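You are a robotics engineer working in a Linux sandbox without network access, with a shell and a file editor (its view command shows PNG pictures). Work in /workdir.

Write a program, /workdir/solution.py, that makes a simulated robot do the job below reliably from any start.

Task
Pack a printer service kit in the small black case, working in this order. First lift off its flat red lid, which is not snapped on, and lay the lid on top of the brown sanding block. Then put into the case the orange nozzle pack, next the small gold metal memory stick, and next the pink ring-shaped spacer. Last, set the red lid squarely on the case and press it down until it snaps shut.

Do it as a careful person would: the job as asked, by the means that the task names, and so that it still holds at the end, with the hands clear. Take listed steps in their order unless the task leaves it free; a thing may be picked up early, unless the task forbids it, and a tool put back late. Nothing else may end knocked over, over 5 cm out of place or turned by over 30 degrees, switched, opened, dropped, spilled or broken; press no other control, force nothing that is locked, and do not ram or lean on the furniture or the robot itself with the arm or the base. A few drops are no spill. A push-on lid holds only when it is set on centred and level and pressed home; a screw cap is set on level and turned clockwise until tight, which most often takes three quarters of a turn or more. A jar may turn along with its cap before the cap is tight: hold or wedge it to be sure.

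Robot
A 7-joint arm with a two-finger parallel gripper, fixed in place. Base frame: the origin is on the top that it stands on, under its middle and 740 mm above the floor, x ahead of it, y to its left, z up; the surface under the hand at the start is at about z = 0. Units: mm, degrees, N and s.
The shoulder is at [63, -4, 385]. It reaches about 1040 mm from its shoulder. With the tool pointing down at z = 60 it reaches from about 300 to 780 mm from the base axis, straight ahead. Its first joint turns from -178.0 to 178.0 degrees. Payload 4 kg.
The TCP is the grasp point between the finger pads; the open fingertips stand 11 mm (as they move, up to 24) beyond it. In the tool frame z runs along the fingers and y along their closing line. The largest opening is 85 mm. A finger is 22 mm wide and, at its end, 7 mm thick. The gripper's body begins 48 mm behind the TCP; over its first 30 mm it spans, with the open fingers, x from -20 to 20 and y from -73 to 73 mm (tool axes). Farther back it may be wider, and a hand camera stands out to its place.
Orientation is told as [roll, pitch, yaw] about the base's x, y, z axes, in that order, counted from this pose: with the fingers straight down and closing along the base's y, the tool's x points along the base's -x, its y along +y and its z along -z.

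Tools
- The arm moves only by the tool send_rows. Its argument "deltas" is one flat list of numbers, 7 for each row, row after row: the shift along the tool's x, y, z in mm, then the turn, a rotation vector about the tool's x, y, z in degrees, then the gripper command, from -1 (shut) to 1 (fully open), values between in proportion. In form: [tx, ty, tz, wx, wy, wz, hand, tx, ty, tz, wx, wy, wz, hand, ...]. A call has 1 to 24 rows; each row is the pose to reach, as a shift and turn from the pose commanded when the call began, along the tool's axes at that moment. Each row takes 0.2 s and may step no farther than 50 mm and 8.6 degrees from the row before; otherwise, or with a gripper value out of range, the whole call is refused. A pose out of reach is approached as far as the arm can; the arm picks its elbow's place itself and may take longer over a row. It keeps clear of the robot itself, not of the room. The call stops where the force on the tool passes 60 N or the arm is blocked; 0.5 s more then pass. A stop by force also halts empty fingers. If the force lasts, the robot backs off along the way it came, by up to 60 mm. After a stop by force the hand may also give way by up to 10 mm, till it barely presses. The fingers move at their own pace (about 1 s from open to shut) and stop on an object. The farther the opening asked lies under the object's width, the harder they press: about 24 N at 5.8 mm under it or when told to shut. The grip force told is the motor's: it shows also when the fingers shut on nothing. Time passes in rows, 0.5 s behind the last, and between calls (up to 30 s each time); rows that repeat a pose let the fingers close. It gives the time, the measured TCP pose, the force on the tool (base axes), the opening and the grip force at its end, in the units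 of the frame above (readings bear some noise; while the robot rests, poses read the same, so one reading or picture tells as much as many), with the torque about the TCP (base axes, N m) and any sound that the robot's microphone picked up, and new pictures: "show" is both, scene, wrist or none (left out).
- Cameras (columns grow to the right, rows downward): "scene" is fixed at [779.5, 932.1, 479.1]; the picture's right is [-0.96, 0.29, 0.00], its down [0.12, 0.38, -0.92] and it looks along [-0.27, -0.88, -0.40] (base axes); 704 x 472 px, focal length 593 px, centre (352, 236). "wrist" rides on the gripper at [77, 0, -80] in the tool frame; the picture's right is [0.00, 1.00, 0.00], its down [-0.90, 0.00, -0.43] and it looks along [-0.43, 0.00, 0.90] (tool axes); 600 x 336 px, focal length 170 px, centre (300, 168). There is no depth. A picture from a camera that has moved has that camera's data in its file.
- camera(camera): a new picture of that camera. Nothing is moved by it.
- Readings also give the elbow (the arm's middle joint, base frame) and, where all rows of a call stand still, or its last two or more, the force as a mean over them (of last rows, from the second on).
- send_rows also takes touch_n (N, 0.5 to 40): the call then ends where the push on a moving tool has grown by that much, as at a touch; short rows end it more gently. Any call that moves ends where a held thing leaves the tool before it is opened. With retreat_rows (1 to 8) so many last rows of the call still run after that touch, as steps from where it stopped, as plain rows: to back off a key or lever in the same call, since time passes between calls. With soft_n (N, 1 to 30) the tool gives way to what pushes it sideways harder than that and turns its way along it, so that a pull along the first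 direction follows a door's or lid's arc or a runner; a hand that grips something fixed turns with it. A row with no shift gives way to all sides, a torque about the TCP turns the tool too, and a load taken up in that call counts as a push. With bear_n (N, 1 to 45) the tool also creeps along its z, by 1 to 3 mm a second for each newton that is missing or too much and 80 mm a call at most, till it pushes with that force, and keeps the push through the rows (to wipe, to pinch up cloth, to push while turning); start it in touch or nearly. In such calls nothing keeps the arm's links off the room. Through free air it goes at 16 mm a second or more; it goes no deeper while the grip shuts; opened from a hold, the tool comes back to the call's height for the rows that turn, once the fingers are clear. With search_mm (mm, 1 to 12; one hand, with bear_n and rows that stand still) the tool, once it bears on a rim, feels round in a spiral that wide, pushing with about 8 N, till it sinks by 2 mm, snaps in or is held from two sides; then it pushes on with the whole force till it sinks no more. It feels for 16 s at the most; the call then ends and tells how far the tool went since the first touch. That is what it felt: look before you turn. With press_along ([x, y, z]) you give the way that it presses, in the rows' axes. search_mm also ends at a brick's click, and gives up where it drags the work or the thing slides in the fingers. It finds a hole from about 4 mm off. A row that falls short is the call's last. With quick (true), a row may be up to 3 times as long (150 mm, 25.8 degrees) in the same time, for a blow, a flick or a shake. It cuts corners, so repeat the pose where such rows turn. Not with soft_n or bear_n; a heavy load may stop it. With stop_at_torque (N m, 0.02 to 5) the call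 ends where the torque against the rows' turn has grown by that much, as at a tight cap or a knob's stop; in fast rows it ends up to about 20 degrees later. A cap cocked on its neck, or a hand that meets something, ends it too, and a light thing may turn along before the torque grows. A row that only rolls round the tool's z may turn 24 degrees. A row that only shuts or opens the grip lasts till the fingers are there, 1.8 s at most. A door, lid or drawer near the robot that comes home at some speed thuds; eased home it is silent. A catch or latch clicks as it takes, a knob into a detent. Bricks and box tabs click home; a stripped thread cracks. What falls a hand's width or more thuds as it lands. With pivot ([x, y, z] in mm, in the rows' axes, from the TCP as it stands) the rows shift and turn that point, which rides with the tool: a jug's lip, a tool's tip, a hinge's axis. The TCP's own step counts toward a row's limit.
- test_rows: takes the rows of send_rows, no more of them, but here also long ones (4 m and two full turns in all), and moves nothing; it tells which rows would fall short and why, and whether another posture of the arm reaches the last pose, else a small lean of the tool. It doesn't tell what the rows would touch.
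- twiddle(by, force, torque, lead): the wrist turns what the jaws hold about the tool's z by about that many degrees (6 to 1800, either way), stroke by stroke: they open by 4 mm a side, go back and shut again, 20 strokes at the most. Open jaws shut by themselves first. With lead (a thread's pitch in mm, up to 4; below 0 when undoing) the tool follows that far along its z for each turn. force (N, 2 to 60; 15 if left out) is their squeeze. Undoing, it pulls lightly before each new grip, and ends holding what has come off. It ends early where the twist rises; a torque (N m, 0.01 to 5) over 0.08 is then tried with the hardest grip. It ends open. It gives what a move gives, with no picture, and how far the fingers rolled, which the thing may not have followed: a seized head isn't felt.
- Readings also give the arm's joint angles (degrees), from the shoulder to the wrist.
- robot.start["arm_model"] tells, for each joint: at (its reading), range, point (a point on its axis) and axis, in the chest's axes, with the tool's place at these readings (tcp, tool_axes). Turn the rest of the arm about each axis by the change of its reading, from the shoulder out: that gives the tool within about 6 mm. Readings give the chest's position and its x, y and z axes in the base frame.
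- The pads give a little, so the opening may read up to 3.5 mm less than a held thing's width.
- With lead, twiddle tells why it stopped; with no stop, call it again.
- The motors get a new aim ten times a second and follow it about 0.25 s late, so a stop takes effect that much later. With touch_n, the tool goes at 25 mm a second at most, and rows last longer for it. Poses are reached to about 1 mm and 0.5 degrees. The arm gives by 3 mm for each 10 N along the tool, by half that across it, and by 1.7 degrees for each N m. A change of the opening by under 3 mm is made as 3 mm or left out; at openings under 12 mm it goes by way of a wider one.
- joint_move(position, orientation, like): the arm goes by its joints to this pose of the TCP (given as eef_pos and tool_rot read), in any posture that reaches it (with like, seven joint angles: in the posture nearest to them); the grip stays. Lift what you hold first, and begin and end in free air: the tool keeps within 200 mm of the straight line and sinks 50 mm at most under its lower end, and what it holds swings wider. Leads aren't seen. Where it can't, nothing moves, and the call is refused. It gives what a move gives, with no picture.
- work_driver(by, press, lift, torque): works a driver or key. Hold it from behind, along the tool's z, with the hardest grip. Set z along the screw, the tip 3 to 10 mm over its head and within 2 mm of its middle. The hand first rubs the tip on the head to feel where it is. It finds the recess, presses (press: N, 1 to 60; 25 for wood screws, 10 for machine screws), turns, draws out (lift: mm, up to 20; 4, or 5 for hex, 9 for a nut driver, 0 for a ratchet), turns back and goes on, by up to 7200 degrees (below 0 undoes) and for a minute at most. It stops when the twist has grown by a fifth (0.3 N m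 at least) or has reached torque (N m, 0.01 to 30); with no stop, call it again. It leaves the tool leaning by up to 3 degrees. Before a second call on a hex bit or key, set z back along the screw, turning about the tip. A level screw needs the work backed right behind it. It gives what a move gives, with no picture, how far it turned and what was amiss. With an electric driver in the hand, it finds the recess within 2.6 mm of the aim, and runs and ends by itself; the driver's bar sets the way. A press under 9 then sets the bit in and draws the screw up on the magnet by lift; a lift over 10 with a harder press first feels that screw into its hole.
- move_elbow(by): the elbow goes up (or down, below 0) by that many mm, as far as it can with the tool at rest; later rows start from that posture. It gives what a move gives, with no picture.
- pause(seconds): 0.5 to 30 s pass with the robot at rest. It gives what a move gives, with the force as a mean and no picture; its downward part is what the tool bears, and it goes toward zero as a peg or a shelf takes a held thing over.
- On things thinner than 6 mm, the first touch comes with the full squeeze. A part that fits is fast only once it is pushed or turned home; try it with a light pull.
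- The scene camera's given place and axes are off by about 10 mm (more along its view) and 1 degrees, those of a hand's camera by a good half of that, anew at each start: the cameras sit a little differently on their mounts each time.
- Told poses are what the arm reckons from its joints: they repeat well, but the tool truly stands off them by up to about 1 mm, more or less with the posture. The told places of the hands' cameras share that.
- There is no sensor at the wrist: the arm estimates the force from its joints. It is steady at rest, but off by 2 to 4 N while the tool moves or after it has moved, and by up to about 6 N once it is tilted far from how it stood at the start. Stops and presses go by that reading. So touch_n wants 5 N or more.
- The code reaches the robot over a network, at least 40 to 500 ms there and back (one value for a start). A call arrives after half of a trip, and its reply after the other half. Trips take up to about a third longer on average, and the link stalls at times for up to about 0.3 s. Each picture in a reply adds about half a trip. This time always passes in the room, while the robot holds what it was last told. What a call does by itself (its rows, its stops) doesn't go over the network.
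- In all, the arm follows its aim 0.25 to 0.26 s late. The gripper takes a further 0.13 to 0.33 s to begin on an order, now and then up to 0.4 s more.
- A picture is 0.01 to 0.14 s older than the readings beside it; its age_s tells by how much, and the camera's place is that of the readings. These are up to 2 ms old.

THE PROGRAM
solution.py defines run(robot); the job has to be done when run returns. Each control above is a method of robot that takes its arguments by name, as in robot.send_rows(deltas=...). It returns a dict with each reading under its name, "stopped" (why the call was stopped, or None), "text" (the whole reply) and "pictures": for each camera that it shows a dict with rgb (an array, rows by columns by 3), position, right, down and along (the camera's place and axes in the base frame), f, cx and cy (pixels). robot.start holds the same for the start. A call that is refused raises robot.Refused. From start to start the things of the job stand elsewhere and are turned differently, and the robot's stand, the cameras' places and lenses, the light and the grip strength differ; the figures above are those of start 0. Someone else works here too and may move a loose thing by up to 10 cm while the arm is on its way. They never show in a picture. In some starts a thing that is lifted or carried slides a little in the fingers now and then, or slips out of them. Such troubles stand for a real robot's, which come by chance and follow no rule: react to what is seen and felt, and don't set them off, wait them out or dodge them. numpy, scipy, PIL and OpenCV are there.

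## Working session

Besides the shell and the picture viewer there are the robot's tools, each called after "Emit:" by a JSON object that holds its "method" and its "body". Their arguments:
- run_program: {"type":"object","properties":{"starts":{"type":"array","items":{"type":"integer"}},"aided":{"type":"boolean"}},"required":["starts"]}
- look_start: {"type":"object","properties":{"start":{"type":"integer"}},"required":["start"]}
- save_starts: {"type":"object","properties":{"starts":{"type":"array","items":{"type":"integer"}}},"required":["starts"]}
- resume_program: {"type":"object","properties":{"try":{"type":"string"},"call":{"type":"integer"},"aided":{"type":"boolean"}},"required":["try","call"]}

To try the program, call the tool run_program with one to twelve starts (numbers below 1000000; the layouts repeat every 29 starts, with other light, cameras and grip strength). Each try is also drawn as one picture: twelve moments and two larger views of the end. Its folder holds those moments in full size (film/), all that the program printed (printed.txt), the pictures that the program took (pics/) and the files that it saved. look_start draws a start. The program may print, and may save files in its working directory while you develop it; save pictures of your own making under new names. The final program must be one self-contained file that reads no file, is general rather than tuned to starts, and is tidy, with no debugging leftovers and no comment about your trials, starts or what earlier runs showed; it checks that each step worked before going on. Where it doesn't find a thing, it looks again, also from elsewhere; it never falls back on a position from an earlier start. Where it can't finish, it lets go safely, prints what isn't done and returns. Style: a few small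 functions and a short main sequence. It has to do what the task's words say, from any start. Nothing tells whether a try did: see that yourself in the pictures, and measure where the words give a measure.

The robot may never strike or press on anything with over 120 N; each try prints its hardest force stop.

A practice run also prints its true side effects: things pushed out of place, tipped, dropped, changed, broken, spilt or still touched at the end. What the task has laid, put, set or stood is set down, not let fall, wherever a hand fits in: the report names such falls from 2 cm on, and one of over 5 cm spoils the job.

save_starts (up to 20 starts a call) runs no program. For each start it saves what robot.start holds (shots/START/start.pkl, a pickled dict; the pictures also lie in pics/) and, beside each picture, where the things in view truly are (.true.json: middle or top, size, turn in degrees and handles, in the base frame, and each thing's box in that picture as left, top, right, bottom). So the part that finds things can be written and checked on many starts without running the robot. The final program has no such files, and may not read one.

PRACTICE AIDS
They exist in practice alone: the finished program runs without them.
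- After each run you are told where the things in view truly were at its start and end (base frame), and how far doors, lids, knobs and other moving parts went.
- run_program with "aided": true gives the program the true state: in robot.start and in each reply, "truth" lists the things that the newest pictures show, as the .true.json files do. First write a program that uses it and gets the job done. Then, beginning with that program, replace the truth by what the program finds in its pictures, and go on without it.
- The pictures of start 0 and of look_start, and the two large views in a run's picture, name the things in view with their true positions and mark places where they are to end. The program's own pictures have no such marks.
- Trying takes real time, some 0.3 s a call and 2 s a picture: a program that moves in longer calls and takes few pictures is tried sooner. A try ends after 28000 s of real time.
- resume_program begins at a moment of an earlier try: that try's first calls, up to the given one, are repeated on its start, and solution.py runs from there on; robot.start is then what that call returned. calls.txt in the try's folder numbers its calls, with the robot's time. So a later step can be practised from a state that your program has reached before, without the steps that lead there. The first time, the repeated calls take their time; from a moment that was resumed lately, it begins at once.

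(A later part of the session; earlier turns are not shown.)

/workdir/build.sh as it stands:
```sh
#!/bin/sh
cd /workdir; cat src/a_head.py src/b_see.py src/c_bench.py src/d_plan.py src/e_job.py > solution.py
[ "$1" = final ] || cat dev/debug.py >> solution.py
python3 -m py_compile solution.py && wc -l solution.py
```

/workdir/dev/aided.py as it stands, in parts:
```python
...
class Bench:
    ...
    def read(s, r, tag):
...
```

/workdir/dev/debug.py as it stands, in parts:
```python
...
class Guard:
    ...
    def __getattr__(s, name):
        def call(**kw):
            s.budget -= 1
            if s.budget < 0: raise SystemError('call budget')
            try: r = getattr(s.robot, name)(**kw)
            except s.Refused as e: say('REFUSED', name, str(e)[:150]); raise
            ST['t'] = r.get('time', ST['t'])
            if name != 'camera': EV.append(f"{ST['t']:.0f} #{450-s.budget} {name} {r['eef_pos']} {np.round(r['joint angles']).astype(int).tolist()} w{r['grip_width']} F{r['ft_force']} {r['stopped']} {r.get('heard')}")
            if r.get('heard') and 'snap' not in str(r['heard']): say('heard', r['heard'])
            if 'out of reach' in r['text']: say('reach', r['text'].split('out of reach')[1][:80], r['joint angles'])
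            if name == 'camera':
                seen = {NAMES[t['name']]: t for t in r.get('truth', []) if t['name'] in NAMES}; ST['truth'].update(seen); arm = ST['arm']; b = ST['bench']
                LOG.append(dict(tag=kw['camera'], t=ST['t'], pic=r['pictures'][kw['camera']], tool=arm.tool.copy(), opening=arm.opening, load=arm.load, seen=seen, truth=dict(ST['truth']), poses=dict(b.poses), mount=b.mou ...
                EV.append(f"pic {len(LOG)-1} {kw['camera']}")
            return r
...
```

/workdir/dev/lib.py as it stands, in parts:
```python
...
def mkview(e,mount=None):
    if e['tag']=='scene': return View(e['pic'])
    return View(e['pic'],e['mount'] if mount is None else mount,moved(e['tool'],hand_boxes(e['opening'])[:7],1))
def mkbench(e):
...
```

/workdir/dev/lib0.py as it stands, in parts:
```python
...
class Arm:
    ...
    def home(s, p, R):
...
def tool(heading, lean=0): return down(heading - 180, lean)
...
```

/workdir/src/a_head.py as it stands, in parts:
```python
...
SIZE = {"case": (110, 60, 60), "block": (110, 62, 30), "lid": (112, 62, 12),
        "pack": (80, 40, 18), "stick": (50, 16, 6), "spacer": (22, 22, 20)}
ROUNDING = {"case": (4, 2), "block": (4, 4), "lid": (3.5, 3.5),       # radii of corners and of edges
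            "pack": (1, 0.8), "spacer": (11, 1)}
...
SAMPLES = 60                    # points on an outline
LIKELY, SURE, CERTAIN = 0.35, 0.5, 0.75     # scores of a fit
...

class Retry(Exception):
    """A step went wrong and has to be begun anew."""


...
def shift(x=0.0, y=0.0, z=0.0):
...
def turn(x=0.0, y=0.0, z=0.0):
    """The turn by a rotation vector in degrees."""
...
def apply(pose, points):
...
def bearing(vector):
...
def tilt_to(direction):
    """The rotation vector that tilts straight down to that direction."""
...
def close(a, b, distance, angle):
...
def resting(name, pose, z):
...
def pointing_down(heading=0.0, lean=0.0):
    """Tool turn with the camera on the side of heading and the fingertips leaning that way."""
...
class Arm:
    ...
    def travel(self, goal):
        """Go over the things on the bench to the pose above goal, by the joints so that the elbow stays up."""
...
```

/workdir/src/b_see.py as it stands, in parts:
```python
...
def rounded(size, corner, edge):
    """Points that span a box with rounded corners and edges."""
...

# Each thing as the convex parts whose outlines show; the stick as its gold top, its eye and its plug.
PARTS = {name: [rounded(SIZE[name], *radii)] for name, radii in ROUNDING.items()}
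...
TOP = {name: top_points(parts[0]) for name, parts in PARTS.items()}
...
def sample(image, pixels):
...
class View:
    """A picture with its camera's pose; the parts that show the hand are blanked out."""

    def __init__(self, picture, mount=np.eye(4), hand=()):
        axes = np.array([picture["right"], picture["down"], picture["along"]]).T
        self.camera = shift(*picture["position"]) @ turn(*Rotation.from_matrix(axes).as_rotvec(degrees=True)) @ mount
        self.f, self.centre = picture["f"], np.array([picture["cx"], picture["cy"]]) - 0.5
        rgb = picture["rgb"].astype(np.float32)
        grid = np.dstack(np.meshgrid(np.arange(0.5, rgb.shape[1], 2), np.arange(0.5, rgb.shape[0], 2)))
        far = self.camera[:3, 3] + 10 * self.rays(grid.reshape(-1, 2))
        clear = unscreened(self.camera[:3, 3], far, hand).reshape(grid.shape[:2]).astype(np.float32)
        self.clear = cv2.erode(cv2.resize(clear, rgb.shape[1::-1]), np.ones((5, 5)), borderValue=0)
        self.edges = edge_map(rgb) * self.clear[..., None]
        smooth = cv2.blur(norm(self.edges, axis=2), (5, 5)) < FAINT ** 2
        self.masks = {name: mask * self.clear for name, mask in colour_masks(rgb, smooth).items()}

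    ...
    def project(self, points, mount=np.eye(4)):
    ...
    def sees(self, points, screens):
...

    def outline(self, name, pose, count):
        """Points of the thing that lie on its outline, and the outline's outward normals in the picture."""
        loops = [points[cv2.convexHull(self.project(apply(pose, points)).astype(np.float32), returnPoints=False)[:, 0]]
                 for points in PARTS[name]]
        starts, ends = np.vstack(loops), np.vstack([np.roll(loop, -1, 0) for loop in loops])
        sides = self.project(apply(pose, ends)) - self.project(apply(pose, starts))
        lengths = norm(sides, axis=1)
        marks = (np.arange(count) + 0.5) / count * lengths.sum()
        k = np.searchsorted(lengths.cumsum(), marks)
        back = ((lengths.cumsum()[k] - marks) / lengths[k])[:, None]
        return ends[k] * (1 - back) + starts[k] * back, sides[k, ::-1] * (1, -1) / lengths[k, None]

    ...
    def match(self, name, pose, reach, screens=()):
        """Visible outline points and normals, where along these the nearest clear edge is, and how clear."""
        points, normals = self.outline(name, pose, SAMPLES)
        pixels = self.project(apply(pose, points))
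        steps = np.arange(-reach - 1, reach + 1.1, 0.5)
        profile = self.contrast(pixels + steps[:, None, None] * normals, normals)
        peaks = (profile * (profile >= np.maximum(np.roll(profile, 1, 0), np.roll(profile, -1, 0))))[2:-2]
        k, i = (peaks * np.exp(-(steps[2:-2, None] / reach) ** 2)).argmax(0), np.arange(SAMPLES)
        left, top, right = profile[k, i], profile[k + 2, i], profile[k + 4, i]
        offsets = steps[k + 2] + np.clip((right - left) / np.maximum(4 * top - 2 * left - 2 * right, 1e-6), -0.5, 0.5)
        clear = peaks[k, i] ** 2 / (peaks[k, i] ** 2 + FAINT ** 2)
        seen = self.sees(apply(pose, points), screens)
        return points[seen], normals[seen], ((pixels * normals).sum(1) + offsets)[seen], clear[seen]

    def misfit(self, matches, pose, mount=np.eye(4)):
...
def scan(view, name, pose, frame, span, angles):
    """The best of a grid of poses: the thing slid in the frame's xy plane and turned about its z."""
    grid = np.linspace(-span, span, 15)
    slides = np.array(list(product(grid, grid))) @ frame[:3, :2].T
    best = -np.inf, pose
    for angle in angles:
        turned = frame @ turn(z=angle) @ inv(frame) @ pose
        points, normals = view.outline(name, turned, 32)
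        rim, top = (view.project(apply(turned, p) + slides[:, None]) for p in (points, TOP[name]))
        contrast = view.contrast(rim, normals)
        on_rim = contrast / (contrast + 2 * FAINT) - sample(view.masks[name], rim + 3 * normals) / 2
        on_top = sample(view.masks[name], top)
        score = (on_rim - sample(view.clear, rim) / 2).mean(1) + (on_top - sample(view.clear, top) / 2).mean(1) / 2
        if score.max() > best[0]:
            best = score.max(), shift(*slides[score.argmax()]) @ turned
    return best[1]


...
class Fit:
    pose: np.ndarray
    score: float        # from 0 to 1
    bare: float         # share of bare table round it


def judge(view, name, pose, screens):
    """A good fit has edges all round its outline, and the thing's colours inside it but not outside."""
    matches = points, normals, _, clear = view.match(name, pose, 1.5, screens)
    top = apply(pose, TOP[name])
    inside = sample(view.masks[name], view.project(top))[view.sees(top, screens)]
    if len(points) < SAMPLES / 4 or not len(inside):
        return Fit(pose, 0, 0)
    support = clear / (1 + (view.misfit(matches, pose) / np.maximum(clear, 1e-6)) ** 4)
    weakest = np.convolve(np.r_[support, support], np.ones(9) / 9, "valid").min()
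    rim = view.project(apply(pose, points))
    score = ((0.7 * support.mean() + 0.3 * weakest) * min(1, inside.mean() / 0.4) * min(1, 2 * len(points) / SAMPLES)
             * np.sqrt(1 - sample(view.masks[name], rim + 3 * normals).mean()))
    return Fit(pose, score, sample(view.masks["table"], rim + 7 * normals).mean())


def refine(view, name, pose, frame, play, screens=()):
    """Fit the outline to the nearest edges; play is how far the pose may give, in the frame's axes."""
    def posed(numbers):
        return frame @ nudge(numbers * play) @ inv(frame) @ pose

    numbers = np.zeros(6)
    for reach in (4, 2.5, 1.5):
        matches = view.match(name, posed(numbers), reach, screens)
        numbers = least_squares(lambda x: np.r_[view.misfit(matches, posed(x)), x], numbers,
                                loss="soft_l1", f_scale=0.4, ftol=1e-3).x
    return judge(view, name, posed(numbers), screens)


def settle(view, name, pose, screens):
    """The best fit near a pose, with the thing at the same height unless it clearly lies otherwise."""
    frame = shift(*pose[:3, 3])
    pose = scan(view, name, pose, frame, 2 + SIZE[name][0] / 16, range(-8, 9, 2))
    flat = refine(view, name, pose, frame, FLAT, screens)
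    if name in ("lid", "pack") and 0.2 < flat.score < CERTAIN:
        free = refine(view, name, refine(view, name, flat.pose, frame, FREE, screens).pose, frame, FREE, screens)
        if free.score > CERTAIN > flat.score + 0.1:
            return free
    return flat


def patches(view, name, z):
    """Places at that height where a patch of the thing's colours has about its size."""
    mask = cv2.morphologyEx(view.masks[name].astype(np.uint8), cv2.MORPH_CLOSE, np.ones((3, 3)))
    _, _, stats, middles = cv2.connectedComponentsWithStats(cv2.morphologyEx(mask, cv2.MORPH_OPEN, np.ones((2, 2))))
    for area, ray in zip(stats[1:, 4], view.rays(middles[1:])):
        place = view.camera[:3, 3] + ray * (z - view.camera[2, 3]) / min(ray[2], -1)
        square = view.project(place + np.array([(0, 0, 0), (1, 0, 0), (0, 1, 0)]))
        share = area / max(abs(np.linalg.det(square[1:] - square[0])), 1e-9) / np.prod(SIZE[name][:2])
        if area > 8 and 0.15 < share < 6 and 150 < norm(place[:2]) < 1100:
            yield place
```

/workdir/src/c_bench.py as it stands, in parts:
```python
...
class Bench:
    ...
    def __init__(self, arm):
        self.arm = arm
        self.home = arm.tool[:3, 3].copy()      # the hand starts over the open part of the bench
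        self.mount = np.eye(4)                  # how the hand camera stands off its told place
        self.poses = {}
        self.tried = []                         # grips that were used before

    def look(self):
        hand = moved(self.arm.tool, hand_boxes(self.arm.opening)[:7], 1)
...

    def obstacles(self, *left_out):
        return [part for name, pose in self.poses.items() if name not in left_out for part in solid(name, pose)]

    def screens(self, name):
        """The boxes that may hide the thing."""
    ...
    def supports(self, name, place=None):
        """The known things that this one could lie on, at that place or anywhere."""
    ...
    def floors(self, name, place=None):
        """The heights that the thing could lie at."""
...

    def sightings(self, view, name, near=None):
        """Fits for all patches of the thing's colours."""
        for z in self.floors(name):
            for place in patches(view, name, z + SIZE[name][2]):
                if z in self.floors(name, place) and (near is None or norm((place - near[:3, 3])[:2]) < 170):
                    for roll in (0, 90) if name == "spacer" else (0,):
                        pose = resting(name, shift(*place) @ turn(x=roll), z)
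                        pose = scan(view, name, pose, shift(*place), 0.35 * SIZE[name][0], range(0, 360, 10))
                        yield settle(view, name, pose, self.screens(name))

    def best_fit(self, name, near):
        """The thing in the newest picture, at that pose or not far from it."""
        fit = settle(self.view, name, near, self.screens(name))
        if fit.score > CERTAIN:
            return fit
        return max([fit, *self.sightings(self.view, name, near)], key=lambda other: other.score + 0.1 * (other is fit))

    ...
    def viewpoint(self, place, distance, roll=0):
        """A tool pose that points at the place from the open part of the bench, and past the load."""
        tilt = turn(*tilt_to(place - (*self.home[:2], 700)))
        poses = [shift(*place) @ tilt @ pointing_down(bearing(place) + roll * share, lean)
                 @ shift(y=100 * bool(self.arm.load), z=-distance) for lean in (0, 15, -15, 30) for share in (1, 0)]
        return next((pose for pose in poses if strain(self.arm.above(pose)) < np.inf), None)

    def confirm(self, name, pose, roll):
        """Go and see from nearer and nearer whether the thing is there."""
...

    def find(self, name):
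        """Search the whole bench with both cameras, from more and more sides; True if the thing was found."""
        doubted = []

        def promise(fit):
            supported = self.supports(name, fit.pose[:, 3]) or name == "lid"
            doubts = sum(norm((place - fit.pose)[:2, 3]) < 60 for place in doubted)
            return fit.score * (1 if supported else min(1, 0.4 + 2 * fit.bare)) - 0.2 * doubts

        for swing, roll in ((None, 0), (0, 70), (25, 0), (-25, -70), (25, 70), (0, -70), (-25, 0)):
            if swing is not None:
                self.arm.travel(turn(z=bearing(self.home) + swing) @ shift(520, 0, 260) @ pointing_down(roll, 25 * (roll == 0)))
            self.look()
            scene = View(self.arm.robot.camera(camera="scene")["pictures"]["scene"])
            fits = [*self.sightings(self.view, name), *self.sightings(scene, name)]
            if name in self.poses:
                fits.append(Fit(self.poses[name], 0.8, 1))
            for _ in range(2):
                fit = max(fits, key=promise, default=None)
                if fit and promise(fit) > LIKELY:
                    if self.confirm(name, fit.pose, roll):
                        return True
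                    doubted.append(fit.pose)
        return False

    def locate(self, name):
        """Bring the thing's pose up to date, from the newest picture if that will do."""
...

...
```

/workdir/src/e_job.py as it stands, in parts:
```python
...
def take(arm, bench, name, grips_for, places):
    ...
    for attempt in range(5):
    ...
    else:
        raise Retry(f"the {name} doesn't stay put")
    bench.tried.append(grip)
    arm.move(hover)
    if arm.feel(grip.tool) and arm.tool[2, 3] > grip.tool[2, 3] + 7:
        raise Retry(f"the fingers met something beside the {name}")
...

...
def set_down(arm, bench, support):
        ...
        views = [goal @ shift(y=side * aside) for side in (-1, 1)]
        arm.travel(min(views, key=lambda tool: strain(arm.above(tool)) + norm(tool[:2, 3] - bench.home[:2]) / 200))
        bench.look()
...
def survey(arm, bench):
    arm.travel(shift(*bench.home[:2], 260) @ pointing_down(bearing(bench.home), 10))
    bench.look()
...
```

```bash
cd /workdir; python3 - <<'E'
def rep(p,*pairs):
    s=open(p).read()
    for a,b in pairs:
        assert s.count(a)==1,(p,a,s.count(a))
        s=s.replace(a,b)
    open(p,'w').write(s)
def between(p,a,b,new):
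    s=open(p).read(); i=s.index(a); j=s.index(b,i); open(p,'w').write(s[:i]+new+s[j:])
B='src/b_see.py'
between(B,"# Each thing as the convex parts","TOP =",'''def disc(radius, x, z):
    return rounded((2 * radius, 2 * radius, 0), radius, 0) + (x, 0, z)


# Each thing as the convex parts whose outlines show, the coloured body first. Holes count twice.
PARTS = {"case": [rounded(SIZE["case"], 4, 2)],
         "block": [rounded(SIZE["block"], 4, 4)],
         "lid": [rounded(SIZE["lid"], 3.5, 3.5)],
         "pack": [rounded(SIZE["pack"], 1, 0.8)],
         "stick": [np.minimum(rounded((50, 16, 0), 8, 0) + (0, 0, 3), 13), rounded((12, 12, 0), 0.5, 0) + (19, 0, 2),
                   disc(3.6, -17, 3), disc(3.6, -17, 3)],
         "spacer": [rounded(SIZE["spacer"], 11, 1), disc(3.2, 0, 10), disc(3.2, 0, 10)]}
''')
rep(B,('''    def outline(self, name, pose, count):
        """Points of the thing that lie on its outline, and the outline's outward normals in the picture."""''','''    def outline(self, parts, pose, count):
        """Points that lie on the outlines of the parts, and the outward normals there in the picture."""'''),
("for points in PARTS[name]]","for points in parts]"),
("self.outline(name, pose, SAMPLES)","self.outline(PARTS[name], pose, SAMPLES)"),
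("view.outline(name, turned, 32)","view.outline(PARTS[name], turned, 32)"),
("def __init__(self, picture, mount=np.eye(4), hand=()):","def __init__(self, picture, mount, hand):"),
("    bare: float         # share of bare table round it\n",""),
("if free.score > CERTAIN > flat.score + 0.1:","if free.score > CERTAIN > flat.score + 0.1 and close(free.pose, flat.pose, 25, 60):"),
(" and 150 < norm(place[:2]) < 1100:",":"))
between(B,"def judge","def refine",'''def judge(view, name, pose, screens):
    """A good fit has edges all round its outline, and the thing's colours inside it but not outside."""
    matches = points, _, _, clear = view.match(name, pose, 1.5, screens)
    top = apply(pose, TOP[name])
    inside = sample(view.masks[name], view.project(top))[view.sees(top, screens)]
    if len(points) < SAMPLES / 4 or not len(inside):
        return Fit(pose, 0)
    support = clear / (1 + (view.misfit(matches, pose) / np.maximum(clear, 1e-6)) ** 4)
    weakest = np.convolve(np.r_[support, support], np.ones(9) / 9, "valid").min()
    rim, normals = view.outline(PARTS[name][:1], pose, SAMPLES)
    outside = sample(view.masks[name], view.project(apply(pose, rim)) + 3 * normals)
    return Fit(pose, (0.7 * support.mean() + 0.3 * weakest) * min(1, 2 * len(points) / SAMPLES)
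               * min(1, inside.mean() / 0.4) * np.sqrt(1 - outside.mean()))


''')
between('src/a_head.py',"ROUNDING","WALL,","")
C='src/c_bench.py'
rep(C,("        self.home = arm.tool[:3, 3].copy()      # the hand starts over the open part of the bench\n","        self.start = arm.tool\n"),
("    def obstacles(self",'''    def middle(self):
        """A place on the open part of the bench: among the known things, or else where the hand began."""
        return np.mean(list(self.poses.values()) or [self.start], 0)[:2, 3]

    def obstacles(self'''),
("tilt_to(place - (*self.home[:2], 700))","tilt_to(place - (*self.middle(), 700))"),
("*self.sightings(self.view, name, near)]","*self.sightings(name, near, 170)]"))
between(C,"    def sightings","    def best_fit",'''    def sightings(self, name, near, reach):
        """Fits for the patches of the thing's colours that the newest picture shows within reach of a pose."""
        for z in self.floors(name):
            for place in patches(self.view, name, z + SIZE[name][2]):
                if z in self.floors(name, place) and norm(place[:2] - near[:2, 3]) < reach:
                    for roll in (0, 90) if name == "spacer" and name in self.taken else (0,):
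                        pose = resting(name, shift(*place) @ turn(x=roll), z)
                        pose = scan(self.view, name, pose, shift(*place), 0.35 * SIZE[name][0], range(0, 360, 10))
                        yield settle(self.view, name, pose, self.screens(name))

    def openness(self, name, place):
        """1 where a thing of the job may well lie, down to 0 among the clutter that lines the bench."""
        around = np.array([(place[0] + x, place[1] + y, 0) for x, y in product(range(-120, 121, 20), repeat=2)])
        bare = sample(self.view.masks["table"], self.view.project(around))[self.view.sees(around, self.obstacles())]
        return 1 if self.supports(name, place) else min(1, 2 * bare.sum() / max(len(bare), 30))

''')
between(C,"    def find","    def locate",'''    def find(self, name):
        """Search the bench from more and more sides, following the best leads; True if the thing was found."""
        leads, doubted = [Fit(self.poses[name], CERTAIN)] if name in self.poses else [], []

        def promise(lead):
            return lead.score - 0.2 * sum(norm((place - lead.pose)[:2, 3]) < 60 for place in doubted)

        for number, (swing, reach, roll) in enumerate(LOOKOUTS):
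            if number:
                place = shift(reach, 0, 250) @ pointing_down(roll, 25 * (roll == 0))
                self.arm.travel(turn(z=bearing(self.middle()) + swing) @ place)
                self.look()
            leads += [Fit(fit.pose, fit.score * self.openness(name, fit.pose[:, 3]))
                      for fit in self.sightings(name, self.view.camera, 480)]
            for _ in range(2):
                lead = max(leads, key=promise, default=None)
                if lead and promise(lead) > (SURE if number < 3 else LIKELY):
                    if self.confirm(name, lead.pose, roll):
                        return True
                    doubted.append(lead.pose)
        return False

''')
rep(C,("        self.tried = []                         # grips that were used before\n","        self.tried = []                         # grips that were used before\n        self.taken = set()                      # things that the hand has been at\n"))
rep('src/a_head.py',("\n\nclass Retry",'''# Where the hand searches from: swing from the bench's middle, distance from the base and roll.
LOOKOUTS = [(0, 0, 0), (0, 480, 0), (12, 520, 80), (-12, 520, -80), (0, 640, 0), (15, 420, 0), (-15, 420, 0),
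            (-12, 560, 80), (12, 560, -80)]


class Retry'''))
J='src/e_job.py'
rep(J,("norm(tool[:2, 3] - bench.home[:2])","norm(tool[:2, 3] - bench.middle())"),
("shift(*bench.home[:2], 260) @ pointing_down(bearing(bench.home), 10)","shift(*bench.middle(), 260) @ pointing_down(bearing(bench.middle()), 10)"),
("    bench.tried.append(grip)\n","    bench.tried.append(grip)\n    bench.taken.add(name)\n"))
rep('dev/debug.py',("w{r['grip_width']} F","w{r['grip_width']}/{r['grasp_force']} F"))
rep('dev/lib.py',("    if e['tag']=='scene': return View(e['pic'])\n",""))
E
sed -n 14,36p src/a_head.py; ./build.sh
```

```text
from scipy.spatial.transform import Rotation

# A thing can lie on those listed before it.
SIZE = {"case": (110, 60, 60), "block": (110, 62, 30), "lid": (112, 62, 12),
        "pack": (80, 40, 18), "stick": (50, 16, 6), "spacer": (22, 22, 20)}
WALL, FLOOR, RIM = 3, 4, 60     # of the case
PACK_PITCH = 52                 # the fingers don't fit in beside the pack, so it goes in nose first

SHOULDER, UPPER_ARM, FOREARM, HAND = (60, 0, 385), 421, 314, 310
OPEN = 85
CLEAR = 85                      # hand and load travel above this height
TOUCH = 6                       # N

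FAINT = 0.03                    # edges weaker than this are noise or shadows
SAMPLES = 60                    # points on an outline
LIKELY, SURE, CERTAIN = 0.35, 0.5, 0.75     # scores of a fit
# How far a fit may shift (mm) and turn (degrees) a thing that lies flat, lies anyhow or is held.
FLAT, FREE, HELD = np.array([(30, 30, 0, 0, 0, 30), (30, 30, 10, 10, 10, 30), (2, 2, 0.3, 0.3, 0.3, 3)])
# Where the hand searches from: swing from the bench's middle, distance from the base and roll.
LOOKOUTS = [(0, 0, 0), (0, 480, 0), (12, 520, 80), (-12, 520, -80), (0, 640, 0), (15, 420, 0), (-15, 420, 0),
            (-12, 560, 80), (12, 560, -80)]


1012 solution.py
```

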